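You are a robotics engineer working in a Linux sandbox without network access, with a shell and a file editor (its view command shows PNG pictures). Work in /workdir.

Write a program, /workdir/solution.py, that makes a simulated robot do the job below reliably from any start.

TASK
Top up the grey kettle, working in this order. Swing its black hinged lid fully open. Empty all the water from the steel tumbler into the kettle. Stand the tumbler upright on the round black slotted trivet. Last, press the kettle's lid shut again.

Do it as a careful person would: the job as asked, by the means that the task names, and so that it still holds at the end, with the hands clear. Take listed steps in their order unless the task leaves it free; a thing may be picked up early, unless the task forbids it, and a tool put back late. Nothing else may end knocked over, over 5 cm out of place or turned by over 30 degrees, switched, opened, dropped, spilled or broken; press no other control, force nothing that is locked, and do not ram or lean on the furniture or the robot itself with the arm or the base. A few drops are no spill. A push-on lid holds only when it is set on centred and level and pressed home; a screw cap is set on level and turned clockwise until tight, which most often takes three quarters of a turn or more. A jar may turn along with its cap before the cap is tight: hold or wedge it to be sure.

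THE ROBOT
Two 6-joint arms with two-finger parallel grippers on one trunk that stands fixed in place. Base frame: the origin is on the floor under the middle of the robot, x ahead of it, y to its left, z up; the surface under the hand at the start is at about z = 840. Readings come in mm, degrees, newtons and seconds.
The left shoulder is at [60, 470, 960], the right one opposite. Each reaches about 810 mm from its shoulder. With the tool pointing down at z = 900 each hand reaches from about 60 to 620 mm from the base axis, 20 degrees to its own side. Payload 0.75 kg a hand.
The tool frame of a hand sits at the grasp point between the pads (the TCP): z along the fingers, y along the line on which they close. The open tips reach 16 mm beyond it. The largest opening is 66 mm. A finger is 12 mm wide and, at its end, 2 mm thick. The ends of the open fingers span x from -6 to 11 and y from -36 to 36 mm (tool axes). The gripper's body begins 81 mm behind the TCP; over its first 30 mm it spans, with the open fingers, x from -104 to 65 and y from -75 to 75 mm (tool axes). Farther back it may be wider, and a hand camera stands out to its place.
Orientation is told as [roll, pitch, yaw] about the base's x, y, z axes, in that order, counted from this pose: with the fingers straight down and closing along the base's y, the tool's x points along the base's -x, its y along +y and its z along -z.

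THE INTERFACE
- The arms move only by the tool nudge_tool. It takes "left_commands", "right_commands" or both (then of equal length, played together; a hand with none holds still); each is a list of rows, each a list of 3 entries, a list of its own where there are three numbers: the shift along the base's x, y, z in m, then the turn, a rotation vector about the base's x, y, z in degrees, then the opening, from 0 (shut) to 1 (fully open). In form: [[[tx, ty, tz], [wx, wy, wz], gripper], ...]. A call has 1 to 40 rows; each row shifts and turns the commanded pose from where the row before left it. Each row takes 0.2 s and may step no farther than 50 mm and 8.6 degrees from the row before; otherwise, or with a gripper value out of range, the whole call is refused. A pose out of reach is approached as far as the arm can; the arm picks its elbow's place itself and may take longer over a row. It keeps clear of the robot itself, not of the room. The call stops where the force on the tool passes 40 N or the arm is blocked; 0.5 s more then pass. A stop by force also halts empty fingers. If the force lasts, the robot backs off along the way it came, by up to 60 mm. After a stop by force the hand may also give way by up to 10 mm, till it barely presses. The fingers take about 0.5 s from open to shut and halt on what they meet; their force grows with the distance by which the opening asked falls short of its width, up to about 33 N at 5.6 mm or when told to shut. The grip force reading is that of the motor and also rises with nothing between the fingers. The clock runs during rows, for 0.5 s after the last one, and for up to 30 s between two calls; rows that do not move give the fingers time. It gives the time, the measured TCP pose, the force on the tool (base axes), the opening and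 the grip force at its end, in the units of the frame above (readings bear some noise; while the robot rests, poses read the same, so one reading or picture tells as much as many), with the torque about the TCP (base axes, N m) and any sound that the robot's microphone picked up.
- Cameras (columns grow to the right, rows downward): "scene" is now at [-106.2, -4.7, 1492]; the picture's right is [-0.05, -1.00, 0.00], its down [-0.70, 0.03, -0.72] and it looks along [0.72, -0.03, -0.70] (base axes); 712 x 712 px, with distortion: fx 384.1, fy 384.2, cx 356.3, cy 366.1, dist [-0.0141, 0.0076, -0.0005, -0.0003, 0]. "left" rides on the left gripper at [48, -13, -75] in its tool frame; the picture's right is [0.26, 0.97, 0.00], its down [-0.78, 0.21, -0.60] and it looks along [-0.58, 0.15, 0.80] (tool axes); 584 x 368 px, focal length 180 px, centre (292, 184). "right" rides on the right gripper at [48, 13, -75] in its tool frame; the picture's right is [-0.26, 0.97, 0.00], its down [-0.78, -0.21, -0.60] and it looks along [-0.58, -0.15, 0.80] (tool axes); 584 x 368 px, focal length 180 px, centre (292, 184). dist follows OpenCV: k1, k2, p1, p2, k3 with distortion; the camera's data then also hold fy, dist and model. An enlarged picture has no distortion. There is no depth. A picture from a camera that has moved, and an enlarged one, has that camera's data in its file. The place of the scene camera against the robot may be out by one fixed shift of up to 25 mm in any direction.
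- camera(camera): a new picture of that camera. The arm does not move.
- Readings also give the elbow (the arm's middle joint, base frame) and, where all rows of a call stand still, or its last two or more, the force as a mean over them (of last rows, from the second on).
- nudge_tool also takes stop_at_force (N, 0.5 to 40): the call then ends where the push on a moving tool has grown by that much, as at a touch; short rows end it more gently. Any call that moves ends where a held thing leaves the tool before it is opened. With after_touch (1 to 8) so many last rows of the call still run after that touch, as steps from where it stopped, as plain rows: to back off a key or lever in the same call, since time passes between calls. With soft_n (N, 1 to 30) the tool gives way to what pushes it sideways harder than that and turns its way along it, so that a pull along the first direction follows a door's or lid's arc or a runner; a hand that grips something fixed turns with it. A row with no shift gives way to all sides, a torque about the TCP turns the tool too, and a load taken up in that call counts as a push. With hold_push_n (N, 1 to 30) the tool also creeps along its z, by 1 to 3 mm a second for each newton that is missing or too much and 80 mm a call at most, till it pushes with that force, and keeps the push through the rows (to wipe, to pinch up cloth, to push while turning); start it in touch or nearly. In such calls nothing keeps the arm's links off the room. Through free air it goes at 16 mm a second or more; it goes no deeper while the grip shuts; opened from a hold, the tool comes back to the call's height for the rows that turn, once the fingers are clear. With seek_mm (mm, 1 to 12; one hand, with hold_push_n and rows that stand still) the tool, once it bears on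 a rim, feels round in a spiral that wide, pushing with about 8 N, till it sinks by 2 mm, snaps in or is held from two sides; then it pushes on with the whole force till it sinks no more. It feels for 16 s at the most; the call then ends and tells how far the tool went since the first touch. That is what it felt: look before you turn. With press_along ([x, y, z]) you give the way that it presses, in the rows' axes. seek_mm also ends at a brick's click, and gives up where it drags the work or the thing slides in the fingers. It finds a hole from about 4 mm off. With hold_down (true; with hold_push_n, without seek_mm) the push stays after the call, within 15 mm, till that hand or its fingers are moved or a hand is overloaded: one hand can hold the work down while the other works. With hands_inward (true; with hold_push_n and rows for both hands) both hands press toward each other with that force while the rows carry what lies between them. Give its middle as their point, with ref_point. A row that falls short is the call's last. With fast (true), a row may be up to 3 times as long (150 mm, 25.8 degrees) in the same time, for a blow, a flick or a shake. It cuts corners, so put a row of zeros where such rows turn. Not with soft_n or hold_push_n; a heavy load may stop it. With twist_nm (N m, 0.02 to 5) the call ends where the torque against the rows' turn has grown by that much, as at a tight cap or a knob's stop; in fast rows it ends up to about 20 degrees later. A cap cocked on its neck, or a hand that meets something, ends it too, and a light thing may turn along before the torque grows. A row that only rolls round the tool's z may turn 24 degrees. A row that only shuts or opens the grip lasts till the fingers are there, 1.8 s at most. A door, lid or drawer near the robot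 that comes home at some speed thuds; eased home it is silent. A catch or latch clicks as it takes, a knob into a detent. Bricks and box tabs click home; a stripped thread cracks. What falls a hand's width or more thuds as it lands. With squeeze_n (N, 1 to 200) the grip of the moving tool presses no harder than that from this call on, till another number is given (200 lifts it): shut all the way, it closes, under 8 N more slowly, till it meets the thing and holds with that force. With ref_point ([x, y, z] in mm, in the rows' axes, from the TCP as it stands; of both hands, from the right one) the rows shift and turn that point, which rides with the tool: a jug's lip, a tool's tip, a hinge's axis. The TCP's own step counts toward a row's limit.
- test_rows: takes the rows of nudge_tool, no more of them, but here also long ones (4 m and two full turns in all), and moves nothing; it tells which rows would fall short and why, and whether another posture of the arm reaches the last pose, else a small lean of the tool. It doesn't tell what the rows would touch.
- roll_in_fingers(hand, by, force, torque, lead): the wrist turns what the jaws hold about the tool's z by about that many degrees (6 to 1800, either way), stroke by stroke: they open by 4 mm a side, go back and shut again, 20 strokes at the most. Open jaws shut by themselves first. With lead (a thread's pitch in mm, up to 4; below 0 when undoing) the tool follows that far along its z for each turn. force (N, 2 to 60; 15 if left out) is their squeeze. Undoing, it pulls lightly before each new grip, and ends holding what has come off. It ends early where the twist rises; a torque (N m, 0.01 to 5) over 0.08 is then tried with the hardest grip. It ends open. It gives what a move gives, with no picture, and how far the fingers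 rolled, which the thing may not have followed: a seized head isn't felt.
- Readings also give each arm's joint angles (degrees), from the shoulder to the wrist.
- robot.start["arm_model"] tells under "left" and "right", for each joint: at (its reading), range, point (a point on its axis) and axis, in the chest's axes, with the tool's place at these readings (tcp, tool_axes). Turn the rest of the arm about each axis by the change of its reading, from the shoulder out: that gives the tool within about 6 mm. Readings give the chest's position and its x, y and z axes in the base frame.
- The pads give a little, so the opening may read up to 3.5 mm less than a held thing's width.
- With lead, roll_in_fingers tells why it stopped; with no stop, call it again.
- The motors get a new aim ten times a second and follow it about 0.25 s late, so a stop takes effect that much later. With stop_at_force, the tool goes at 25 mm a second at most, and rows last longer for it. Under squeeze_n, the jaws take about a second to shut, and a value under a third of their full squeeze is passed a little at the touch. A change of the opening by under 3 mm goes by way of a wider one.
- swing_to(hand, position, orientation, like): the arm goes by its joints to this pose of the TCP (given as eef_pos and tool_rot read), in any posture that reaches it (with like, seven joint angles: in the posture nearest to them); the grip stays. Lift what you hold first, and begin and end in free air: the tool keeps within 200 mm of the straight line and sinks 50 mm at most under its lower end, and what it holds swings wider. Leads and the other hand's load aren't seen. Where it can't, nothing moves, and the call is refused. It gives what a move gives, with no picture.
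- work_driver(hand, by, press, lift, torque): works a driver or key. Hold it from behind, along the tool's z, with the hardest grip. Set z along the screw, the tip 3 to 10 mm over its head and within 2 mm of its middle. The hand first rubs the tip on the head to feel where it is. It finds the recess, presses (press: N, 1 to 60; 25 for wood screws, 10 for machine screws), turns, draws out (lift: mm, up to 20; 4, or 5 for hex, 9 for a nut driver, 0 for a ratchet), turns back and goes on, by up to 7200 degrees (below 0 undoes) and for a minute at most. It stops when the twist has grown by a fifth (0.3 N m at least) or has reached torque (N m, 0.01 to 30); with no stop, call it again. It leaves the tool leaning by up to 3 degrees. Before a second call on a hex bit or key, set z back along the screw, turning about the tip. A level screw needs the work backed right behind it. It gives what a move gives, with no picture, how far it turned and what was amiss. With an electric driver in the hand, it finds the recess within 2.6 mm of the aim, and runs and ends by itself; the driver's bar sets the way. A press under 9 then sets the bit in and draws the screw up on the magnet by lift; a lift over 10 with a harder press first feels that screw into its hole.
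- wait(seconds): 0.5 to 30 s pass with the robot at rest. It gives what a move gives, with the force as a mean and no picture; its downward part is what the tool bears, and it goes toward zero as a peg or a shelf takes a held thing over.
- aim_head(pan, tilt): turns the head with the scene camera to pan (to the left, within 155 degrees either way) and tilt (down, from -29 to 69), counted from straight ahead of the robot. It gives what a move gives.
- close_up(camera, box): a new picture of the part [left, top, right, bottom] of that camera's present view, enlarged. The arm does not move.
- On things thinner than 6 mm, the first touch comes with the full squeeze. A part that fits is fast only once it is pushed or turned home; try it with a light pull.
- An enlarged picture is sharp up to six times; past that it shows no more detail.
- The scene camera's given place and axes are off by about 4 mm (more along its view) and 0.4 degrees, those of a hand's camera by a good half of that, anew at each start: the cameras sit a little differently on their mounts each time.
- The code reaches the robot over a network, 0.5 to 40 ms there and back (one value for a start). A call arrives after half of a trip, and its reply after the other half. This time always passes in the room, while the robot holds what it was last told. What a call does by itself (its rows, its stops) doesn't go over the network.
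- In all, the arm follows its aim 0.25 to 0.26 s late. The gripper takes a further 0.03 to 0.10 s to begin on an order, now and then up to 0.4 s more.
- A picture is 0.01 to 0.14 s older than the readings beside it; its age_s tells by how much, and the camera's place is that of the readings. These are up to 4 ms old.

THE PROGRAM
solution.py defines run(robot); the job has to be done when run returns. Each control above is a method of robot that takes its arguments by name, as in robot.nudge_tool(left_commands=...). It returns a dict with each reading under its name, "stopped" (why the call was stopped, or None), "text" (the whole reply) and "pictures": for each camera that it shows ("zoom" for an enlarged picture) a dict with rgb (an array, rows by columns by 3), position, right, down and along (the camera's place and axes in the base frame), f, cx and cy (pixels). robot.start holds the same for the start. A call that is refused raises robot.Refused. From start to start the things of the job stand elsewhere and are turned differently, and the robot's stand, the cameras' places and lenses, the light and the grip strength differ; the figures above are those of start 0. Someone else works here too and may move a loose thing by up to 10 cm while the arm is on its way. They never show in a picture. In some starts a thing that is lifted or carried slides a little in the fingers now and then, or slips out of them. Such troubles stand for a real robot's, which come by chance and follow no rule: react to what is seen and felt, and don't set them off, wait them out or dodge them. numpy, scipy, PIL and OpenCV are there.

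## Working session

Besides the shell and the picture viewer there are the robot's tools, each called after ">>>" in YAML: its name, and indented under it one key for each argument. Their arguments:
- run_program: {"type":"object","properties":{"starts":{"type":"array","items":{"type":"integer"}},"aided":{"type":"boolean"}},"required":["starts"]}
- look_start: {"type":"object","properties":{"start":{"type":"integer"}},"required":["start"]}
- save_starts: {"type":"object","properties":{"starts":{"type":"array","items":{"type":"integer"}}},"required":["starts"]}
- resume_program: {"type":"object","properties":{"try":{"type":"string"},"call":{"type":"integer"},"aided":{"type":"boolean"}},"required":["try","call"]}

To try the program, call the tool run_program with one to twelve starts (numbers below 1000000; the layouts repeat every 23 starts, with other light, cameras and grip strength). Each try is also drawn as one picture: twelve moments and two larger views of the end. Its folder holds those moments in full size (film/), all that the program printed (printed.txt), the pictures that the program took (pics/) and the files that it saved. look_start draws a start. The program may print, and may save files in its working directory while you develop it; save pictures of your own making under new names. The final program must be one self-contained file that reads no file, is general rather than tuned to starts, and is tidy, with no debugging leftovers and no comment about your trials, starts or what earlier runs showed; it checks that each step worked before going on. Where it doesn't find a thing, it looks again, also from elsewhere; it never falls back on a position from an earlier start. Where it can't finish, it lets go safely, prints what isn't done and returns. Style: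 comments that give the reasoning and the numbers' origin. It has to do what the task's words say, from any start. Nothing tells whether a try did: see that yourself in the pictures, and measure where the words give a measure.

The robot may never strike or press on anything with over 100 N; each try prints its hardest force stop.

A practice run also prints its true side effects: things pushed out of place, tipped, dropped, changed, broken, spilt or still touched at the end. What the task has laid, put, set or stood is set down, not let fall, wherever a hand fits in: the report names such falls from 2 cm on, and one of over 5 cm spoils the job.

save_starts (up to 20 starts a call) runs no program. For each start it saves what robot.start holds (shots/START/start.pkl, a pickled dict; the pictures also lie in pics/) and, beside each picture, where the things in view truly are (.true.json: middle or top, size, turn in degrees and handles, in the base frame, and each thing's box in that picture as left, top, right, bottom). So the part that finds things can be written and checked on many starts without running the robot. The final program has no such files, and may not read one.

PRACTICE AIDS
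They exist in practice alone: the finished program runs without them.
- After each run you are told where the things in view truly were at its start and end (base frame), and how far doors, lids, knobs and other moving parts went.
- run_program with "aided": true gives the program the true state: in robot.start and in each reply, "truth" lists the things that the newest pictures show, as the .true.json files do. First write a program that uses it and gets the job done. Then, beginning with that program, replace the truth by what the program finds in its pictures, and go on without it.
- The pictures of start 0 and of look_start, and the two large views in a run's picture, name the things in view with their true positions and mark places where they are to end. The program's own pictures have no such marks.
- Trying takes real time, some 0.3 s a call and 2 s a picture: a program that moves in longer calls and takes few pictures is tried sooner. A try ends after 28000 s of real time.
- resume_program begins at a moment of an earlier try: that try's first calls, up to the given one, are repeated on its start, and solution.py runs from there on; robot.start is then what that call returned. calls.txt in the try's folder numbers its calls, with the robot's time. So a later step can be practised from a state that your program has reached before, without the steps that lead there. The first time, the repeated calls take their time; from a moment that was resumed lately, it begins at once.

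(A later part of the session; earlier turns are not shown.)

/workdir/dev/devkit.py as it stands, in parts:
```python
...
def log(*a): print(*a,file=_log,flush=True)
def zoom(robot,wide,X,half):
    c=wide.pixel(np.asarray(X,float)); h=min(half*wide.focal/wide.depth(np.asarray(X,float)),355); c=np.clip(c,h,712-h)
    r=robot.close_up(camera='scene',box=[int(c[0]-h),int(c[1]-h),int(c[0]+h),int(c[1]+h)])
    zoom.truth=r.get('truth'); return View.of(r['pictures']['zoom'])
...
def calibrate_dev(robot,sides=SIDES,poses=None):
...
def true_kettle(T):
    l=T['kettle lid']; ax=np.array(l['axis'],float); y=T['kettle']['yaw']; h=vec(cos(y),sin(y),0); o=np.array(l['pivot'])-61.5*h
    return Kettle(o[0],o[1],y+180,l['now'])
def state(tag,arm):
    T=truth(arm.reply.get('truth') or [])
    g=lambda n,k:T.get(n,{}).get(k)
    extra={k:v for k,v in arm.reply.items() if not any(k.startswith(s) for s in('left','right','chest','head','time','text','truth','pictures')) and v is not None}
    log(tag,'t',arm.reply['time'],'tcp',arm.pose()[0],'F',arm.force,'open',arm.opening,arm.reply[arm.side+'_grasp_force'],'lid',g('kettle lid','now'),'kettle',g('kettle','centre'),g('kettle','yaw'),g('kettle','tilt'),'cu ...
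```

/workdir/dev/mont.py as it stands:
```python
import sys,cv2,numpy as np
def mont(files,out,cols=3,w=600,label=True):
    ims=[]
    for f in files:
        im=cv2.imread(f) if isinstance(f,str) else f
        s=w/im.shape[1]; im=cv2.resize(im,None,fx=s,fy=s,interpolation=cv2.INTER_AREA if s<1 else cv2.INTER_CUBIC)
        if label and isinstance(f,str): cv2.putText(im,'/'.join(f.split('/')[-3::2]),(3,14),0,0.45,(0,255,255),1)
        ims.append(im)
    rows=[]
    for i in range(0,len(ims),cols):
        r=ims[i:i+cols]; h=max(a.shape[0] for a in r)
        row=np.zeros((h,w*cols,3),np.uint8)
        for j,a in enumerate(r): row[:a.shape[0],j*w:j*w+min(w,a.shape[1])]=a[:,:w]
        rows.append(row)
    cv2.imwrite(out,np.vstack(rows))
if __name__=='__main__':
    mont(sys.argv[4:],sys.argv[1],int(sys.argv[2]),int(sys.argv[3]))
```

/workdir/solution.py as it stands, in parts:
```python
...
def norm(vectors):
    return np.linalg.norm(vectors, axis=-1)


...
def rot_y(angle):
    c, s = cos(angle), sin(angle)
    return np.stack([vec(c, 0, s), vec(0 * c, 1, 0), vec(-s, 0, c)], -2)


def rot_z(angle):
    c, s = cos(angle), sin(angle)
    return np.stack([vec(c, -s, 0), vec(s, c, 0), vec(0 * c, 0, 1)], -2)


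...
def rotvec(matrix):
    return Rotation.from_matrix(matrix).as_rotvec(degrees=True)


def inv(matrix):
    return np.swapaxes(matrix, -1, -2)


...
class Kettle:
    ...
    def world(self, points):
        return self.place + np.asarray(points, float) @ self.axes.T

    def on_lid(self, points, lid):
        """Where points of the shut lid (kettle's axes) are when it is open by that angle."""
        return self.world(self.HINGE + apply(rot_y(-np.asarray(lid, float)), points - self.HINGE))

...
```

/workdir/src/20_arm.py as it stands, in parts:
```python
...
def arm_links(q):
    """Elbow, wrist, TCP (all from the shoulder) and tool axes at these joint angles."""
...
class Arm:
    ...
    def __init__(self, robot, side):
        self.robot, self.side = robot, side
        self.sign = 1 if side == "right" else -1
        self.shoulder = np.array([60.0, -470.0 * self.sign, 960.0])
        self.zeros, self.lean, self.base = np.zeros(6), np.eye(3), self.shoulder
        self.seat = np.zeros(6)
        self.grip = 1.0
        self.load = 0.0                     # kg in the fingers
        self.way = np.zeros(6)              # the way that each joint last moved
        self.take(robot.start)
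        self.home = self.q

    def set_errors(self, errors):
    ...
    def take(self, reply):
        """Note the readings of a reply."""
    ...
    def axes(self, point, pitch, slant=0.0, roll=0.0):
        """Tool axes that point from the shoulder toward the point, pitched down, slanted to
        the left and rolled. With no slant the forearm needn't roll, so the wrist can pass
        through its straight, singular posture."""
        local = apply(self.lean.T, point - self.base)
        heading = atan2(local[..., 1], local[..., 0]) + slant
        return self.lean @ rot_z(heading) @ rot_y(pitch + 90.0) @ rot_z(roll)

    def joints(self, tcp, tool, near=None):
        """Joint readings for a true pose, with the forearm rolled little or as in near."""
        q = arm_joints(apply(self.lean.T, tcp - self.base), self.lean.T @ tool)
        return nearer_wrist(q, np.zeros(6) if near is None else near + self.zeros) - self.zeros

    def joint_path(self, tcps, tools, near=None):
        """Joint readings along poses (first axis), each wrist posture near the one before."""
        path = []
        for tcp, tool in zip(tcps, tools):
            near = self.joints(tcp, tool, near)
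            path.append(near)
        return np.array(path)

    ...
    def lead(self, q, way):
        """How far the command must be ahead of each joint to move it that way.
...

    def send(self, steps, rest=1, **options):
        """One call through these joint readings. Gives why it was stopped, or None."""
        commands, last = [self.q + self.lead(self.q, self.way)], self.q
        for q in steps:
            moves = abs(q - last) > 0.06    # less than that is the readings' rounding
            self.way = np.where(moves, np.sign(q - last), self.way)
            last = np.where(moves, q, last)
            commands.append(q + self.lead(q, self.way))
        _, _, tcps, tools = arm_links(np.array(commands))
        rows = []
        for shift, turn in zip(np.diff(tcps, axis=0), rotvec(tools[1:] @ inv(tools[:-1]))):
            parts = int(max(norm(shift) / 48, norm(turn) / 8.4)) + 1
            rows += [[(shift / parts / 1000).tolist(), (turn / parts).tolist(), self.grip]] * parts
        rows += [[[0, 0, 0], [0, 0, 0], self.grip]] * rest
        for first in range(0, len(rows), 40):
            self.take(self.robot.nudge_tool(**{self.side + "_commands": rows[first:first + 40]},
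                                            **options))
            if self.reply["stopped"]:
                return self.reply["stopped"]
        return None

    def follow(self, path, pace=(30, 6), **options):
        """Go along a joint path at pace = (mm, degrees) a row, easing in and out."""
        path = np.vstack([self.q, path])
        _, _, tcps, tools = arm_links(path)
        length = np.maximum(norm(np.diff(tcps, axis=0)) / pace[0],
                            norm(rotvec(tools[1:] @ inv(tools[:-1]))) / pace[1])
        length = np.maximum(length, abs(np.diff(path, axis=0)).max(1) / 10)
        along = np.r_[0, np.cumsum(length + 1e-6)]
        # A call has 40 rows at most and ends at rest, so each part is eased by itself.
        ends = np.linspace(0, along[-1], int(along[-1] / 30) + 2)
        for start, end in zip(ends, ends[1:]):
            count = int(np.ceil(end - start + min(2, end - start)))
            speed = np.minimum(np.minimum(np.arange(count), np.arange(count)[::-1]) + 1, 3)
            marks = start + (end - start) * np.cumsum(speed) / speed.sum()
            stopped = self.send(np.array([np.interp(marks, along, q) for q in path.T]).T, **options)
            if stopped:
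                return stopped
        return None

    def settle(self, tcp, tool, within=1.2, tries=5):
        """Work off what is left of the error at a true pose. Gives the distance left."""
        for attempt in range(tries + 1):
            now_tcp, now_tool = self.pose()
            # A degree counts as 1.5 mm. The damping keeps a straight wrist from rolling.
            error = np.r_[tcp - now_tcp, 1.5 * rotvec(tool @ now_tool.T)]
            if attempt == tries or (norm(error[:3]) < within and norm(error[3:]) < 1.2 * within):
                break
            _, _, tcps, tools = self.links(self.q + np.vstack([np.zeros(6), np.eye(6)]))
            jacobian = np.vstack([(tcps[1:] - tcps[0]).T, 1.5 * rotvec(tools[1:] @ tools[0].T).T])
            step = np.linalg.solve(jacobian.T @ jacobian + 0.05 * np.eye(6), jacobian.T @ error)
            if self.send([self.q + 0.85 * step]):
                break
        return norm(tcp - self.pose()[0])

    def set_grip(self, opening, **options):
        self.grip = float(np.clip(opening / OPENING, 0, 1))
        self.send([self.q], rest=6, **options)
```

```bash
cd /workdir && python3 - <<'EOF'
import re
s=open('src/20_arm.py').read()
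old=s[s.index("    def send(self, steps"):s.index("    def settle(self")]
new='''    def send(self, steps, rest=1, **options):
        """One call from the last aim through these joint readings. Gives why it was stopped."""
        commands, last = [self.aim + self.lead(self.aim, self.way)], self.aim
        for q in steps:
            moves = abs(q - last) > 0.06    # less than that is the readings' rounding
            self.way = np.where(moves, np.sign(q - last), self.way)
            last = np.where(moves, q, last)
            commands.append(q + self.lead(q, self.way))
        self.aim = steps[-1]
        _, _, tcps, tools = arm_links(np.array(commands))
        rows = []
        for shift, turn in zip(np.diff(tcps, axis=0), rotvec(tools[1:] @ inv(tools[:-1]))):
            parts = int(max(norm(shift) / 48, norm(turn) / 8.4)) + 1
            rows += [[(shift / parts / 1000).tolist(), (turn / parts).tolist(), self.grip]] * parts
        rows += [[[0, 0, 0], [0, 0, 0], self.grip]] * rest
        for first in range(0, len(rows), 40):
            self.take(self.robot.nudge_tool(**{self.side + "_commands": rows[first:first + 40]},
                                            **options))
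            if self.reply["stopped"]:
                self.aim = self.q
                return self.reply["stopped"]
        return None

    def follow(self, path, pace=(30, 6), touching=False, **options):
        """Go along a joint path at pace = (mm, degrees) a row, easing in and out.

        In free air a move starts from where the arm has got to, which works off its error.
        In touch it goes on from the last aim, or each call would press harder than the last.
        """
        self.aim = self.aim if touching else self.q
        path = np.vstack([self.aim, path])
        _, _, tcps, tools = arm_links(path)
        length = np.maximum(norm(np.diff(tcps, axis=0)) / pace[0],
                            norm(rotvec(tools[1:] @ inv(tools[:-1]))) / pace[1])
        length = np.maximum(length, abs(np.diff(path, axis=0)).max(1) / 10)
        along = np.r_[0, np.cumsum(length + 1e-6)]
        # A call has 40 rows at most and ends at rest, so each part is eased by itself.
        ends = np.linspace(0, along[-1], int(along[-1] / 34) + 2)
        for start, end in zip(ends, ends[1:]):
            count = int(np.ceil(end - start + min(2, end - start)))
            speed = np.minimum(np.minimum(np.arange(count), np.arange(count)[::-1]) + 1, 3)
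            marks = start + (end - start) * np.cumsum(speed) / speed.sum()
            stopped = self.send(np.array([np.interp(marks, along, q) for q in path.T]).T, **options)
            if stopped:
                return stopped
        return None

'''
s=s.replace(old,new)
s=s.replace("            if self.send([self.q + 0.85 * step]):","            self.aim = self.q\n            if self.send([self.q + 0.85 * step]):")
s=s.replace("self.send([self.q], rest=6, **options)","self.send([self.aim], rest=6, **options)")
s=s.replace("        self.home = self.q\n","        self.home = self.aim = self.q\n")
open('src/20_arm.py','w').write(s)
EOF
cat > dev/e7.py <<'EOF'
def run(robot):
    arms,cal,wide,T=calibrate_dev(robot,['left']); arm=arms[0]; K=true_kettle(T)
    def go(ps,**k):
        return arm.follow(arm.joint_path(*zip(*ps),near=arm.q),**k)
    def look(): zoom(robot,wide,K.world([0,0,230]),130)
    def pose(lid,x,z,pitch,op=66):
        R=K.axes@rot_z(180.)@rot_y(90.+pitch)@rot_z(90.)
        s=-np.sign(R[2,1]); return K.on_lid(np.array([x,0,z],float),lid)-R@[3,s*op/2,16],R
    arm.follow([arm.joints(*pose(0,50,280,62))])
    go([pose(0,47,z,62) for z in (250,212)],pace=(15,4)); arm.settle(*pose(0,47,212,62)); state('above',arm); arm.take(robot.wait(seconds=1)); state('w',arm); arm.take(robot.wait(seconds=1)); state('w',arm); look(); robot.camera(camera='left')
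    log(pose(0,47,212,62)[0])
    go([pose(0,47,z,62) for z in (198,184)],pace=(5,4)); state('in',arm); log(pose(0,47,184,62)[0]); look(); robot.camera(camera='left')
    for w in [(0,37,184,62),(5,35,184,52),(10,32,186,42),(20,24,190,30),(30,20,192,25),(55,20,192,20),(75,20,192,15),(82,20,192,15),(85,20,192,15)]:
        go([pose(*w)],pace=(4,3),touching=True); state(w,arm); log('    ',arm.q,arm.pose()[0]-pose(*w)[0])
        if w[0] in(0,10,30,85): look()
    go([pose(82,20,z,15) for z in (180,150)],pace=(5,3),touching=True); state('back',arm); look()
    arm.set_grip(42)
    go([pose(82,50,150,50,42),pose(82,40,180,50,42)],pace=(15,4)); arm.settle(*pose(82,40,180,50,42)); state('pre',arm); look()
    go([pose(82,20,182,50,42),pose(82,8,182,50,42)],pace=(5,3)); state('cage',arm); look()
    for w in [(76,6,182,50,42),(70,6,182,50,42),(60,10,186,45,42),(45,18,190,35,42),(30,22,191,28,42),(20,26,190,32,42),(10,33,186,44,42),(5,36,184,52,42)]:
        go([pose(*w)],pace=(4,3),touching=True); state(w,arm); log('    ',arm.q,arm.pose()[0]-pose(*w)[0])
        if w[0] in(60,20): look()
    for w in [(0,38,184,62,42),(0,47,184,62,42),(0,47,230,62,42)]:
        go([pose(*w)],pace=(4,3),touching=True); state(w,arm)
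    look()
EOF
cat src/[12345]*.py dev/devkit.py dev/e7.py > solution.py
cat > dev/show.sh <<'EOF'
#!/bin/bash
# show.sh [cols] [width] [skip]: log of the last run and a montage of its zooms
cd /workdir; d=$(ls -d runs/* | tail -1); echo $d; tail -n +9 $d/log.txt | cut -c1-220; python3 dev/mont.py dev/a.png ${1:-4} ${2:-400} $(ls $d/pics/*zoom.png | tail -n +${3:-3})
EOF
chmod +x dev/show.sh
```

```text
(no output)
```

>>> run_program:
  starts: [11]
  aided: true

```text
start 11: the program ran to its end; ended at 93 s after 61 calls; force stops 0; side effects: none; picture: runs/013_start11/film.png
truly, at the start (base frame, mm): kettle lid middle [524.0, 223.0, 1039.0], turned to -0.0 degrees (shut 0.0, open 82.0); steel tumbler middle [268.0, 110.0, 888.0], turned 104.0 degrees; kettle middle [551.0, 215.0, 938.0], turned -15.0 degrees; trivet top [460.0, -130.0, 858.0], turned -90.0 degrees; water bowl middle [620.0, 450.0, 872.0], turned -90.0 degrees
truly, at the end (base frame, mm): kettle lid middle [525.0, 222.0, 1039.0], turned to -0.0 degrees (shut 0.0, open 82.0); steel tumbler middle [268.0, 110.0, 888.0], turned 104.0 degrees; kettle middle [552.0, 215.0, 938.0], turned -15.0 degrees; trivet top [460.0, -130.0, 858.0], turned -90.0 degrees; kettle switch middle [550.0, 115.0, 862.0], turned to 0.0 degrees (shut 0.0, open 14.0); water bowl middle [620.0, 450.0, 872.0], turned -90.0 degrees; top drawer middle [462.0, 275.0, 715.0], slid to 0.0 (shut 0.0, open 465.0); trivet middle [460.0, -130.0, 849.0], turned -90.0 degrees
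truly, parts that move: kettle lid turns from 0 (shut) to 82 (open) degrees: -0 at the start, -0 to 82 on the way, -0 at the end; kettle switch turns from 0 (shut) to 14 (open) degrees: -0 at the start, -0 to -0 on the way, 0 at the end; top drawer slides from 0 (shut) to 465 (open) mm: 0 at the start, 0 to 0 on the way, 0 at the end
```

```bash
/workdir/dev/show.sh
```

```text
runs/013_start11
above t 33.5 tcp [ 495.4  226.9 1081.1] F [-13.7  10.7  -9.9] open 65.9 0.0 lid -0.0 kettle [551.0, 215.0, 938.0] -15.0 0 cup [268.0, 110.0, 888.0] 0 {}
w t 35.0 tcp [ 495.6  226.7 1081.5] F [-11.6   8.4  -7.5] open 65.9 0.0 lid -0.0 kettle [551.0, 215.0, 938.0] -15.0 0 cup [268.0, 110.0, 888.0] 0 {}
w t 36.5 tcp [ 495.4  226.8 1082. ] F [-10.4   8.   -6.2] open 65.9 0.1 lid -0.0 kettle [551.0, 215.0, 938.0] -15.0 0 cup [268.0, 110.0, 888.0] 0 {}
[ 495.3  226.6 1081.6]
in t 39.0 tcp [ 496.1  226.4 1058.2] F [ 3.4 -2.2 11.5] open 65.6 0.1 lid -0.0 kettle [551.0, 215.0, 938.0] -15.0 0 cup [268.0, 110.0, 888.0] 0 {}
[ 495.3  226.6 1053.6]
(0, 37, 184, 62) t 40.7 tcp [ 504.   223.6 1052.9] F [-13.7   8.5  -7. ] open 65.7 0.1 lid -0.0 kettle [551.0, 215.0, 938.0] -15.0 0 cup [268.0, 110.0, 888.0] 0 {}
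     [-32.9  11.4  81.1  11.4  60.2  70.8] [-1.  -0.4 -0.7]
(5, 35, 184, 52) t 42.7 tcp [ 500.   225.6 1066.2] F [14.2 -8.9  4.5] open 65.7 0.1 lid 3.4 kettle [551.0, 215.0, 938.0] -15.0 0 cup [268.0, 110.0, 888.0] 0 {}
     [-34.2   5.2  90.6  17.4  47.9  65.3] [-0.7  0.4  0.8]
(10, 32, 186, 42) t 44.6 tcp [ 497.6  226.1 1078.7] F [14.  -9.2  3.9] open 65.7 0.1 lid 10.0 kettle [551.0, 215.0, 938.0] -15.0 0 cup [268.0, 110.0, 888.0] 0 {}
     [-35.7   0.6  98.4  27.4  37.   56.2] [-0.4  0.2  1. ]
(20, 24, 190, 30) t 46.8 tcp [ 501.3  225.9 1097. ] F [13.  -9.7  4.1] open 65.7 0.1 lid 21.0 kettle [551.0, 215.0, 938.0] -15.0 0 cup [268.0, 110.0, 888.0] 0 {}
     [-36.8  -2.5 105.1  48.2  25.8  36.5] [0.1 0.9 0.6]
(30, 20, 192, 25) t 48.7 tcp [ 507.1  223.7 1111.1] F [ 12.7 -10.2   3.3] open 65.7 0.0 lid 31.9 kettle [551.0, 215.0, 938.0] -15.0 0 cup [268.0, 110.0, 888.0] 0 {}
     [-37.   -2.7 105.8  60.1  23.   25.5] [0.  0.3 0.8]
(55, 20, 192, 20) t 51.6 tcp [ 524.9  218.4 1137.6] F [-11.6   8.3  -4.3] open 65.7 0.0 lid 56.1 kettle [551.0, 215.0, 938.0] -15.0 0 cup [268.0, 110.0, 888.0] 0 {}
     [-36.2  -1.1 101.7  64.6  21.4  22.6] [-0.  -0.2 -0.6]
(75, 20, 192, 15) t 54.2 tcp [ 545.4  212.6 1150.4] F [-12.    9.2  -1.6] open 65.7 0.0 lid 76.2 kettle [551.0, 215.0, 938.0] -15.0 0 cup [268.0, 110.0, 888.0] 0 {}
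     [-35.4   1.8  98.8  77.9  19.3  10.4] [-0.3 -0.5 -1.5]
(82, 20, 192, 15) t 55.9 tcp [ 554.6  210.4 1153.3] F [-15.1   8.8  -3.4] open 65.7 0.1 lid 82.0 kettle [552.0, 214.0, 938.0] -15.0 0 cup [268.0, 110.0, 888.0] 0 {}
     [-34.9   3.4  96.3  75.1  19.3  13.5] [-0.3 -0.3 -1.4]
(85, 20, 192, 15) t 57.2 tcp [ 558.2  208.4 1153.7] F [-15.7   8.7  -3. ] open 65.7 0.1 lid 82.0 kettle [553.0, 214.0, 939.0] -15.0 1 cup [268.0, 110.0, 888.0] 0 {}
     [-34.8   4.1  95.3  74.3  19.2  14.4] [-0.7 -1.1 -1.9]
back t 60.4 tcp [ 515.9  220.8 1150. ] F [14.9 -8.2  1.1] open 65.7 0.0 lid 81.9 kettle [551.0, 215.0, 938.0] -15.0 0 cup [268.0, 110.0, 888.0] 0 {}
pre t 66.9 tcp [ 553.3  211.9 1161.9] F [-18.   11.  -13.7] open 42.1 0.2 lid 81.9 kettle [551.0, 215.0, 938.0] -15.0 0 cup [268.0, 110.0, 888.0] 0 {}
cage t 69.4 tcp [ 558.4  208.7 1135.5] F [ 20.9 -12.7   9.9] open 42.1 0.0 lid 81.9 kettle [551.0, 215.0, 938.0] -15.0 0 cup [268.0, 110.0, 888.0] 0 {}
(76, 6, 182, 50, 42) t 71.2 tcp [ 552.3  210.7 1130.3] F [ 19.6 -11.2   9.8] open 42.1 0.0 lid 81.9 kettle [551.0, 215.0, 938.0] -15.0 0 cup [268.0, 110.0, 888.0] 0 {}
     [-32.4  14.9  65.8  14.7  60.   71.3] [-0.8 -0.4  4.2]
(70, 6, 182, 50, 42) t 72.7 tcp [ 546.4  213.  1127.1] F [ 19.  -12.    8.9] open 42.0 0.2 lid 80.4 kettle [551.0, 215.0, 938.0] -15.0 0 cup [268.0, 110.0, 888.0] 0 {}
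     [-32.6  13.4  68.8  15.1  58.6  70.7] [-0.7  0.2  4.8]
(60, 10, 186, 45, 42) t 74.4 tcp [ 536.8  214.8 1124.3] F [ 17.4 -11.    7.6] open 41.9 0.0 lid 74.5 kettle [551.0, 215.0, 938.0] -15.0 0 cup [268.0, 110.0, 888.0] 0 {}
     [-33.6   8.7  78.   18.9  50.   66.6] [-0.4 -0.5  3.7]
(45, 18, 190, 35, 42) t 76.8 tcp [ 517.7  220.9 1118.3] F [14.4 -8.9  4.2] open 41.9 0.1 lid 46.2 kettle [551.0, 215.0, 938.0] -15.0 0 cup [268.0, 110.0, 888.0] 0 {}
     [-35.6   1.1  93.8  31.9  34.8  53.8] [-0.1  0.3  3.1]
(30, 22, 191, 28, 42) t 79.1 tcp [ 500.5  225.4 1102.8] F [ 12.8 -10.6   2.8] open 41.9 0.3 lid 31.9 kettle [551.0, 215.0, 938.0] -15.0 0 cup [268.0, 110.0, 888.0] 0 {}
     [-37.3  -3.  105.9  53.3  25.   31.9] [-0.8  0.4  3. ]
(20, 26, 190, 32, 42) t 81.0 tcp [ 492.9  226.3 1090.1] F [11.1 -7.9 -0.3] open 41.9 0.0 lid 22.3 kettle [551.0, 215.0, 938.0] -15.0 0 cup [268.0, 110.0, 888.0] 0 {}
     [-37.6  -3.1 106.3  47.6  27.1  36.6] [-1.6 -0.5  3.3]
(10, 33, 186, 44, 42) t 83.7 tcp [ 489.9  230.4 1075.4] F [-9.   8.4  0.3] open 43.0 6.5 lid 12.3 kettle [551.0, 215.0, 938.0] -15.0 0 cup [268.0, 110.0, 888.0] 0 {}
     [-35.9  -0.5 100.   27.3  37.5  56.1] [-0.2  2.5  6.6]
(5, 36, 184, 52, 42) t 85.4 tcp [ 490.3  229.  1071.8] F [-11.9   7.6   0.7] open 44.2 14.2 lid 6.7 kettle [552.0, 214.0, 938.0] -15.0 1 cup [268.0, 110.0, 888.0] 0 {}
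     [-34.9   2.4  93.9  19.2  46.   63.6] [-0.3  1.2 13.7]
(0, 38, 184, 62, 42) t 87.1 tcp [ 493.7  226.6 1068.1] F [ 9.3 -6.  10.6] open 42.2 0.7 lid -0.0 kettle [552.0, 214.0, 938.0] -15.0 0 cup [268.0, 110.0, 888.0] 0 {'stopped': 'stopped in row 6 (left hand): the held thing 
(0, 47, 184, 62, 42) t 89.5 tcp [ 487.4  229.6 1067.3] F [14.5 -9.3 18.2] open 43.9 5.9 lid -0.0 kettle [552.0, 215.0, 938.0] -15.0 0 cup [268.0, 110.0, 888.0] 0 {}
(0, 47, 230, 62, 42) t 93.0 tcp [ 481.4  230.8 1098.9] F [ 0.1 -0.7 -7.8] open 42.2 0.1 lid -0.0 kettle [552.0, 215.0, 938.0] -15.0 0 cup [268.0, 110.0, 888.0] 0 {}
```

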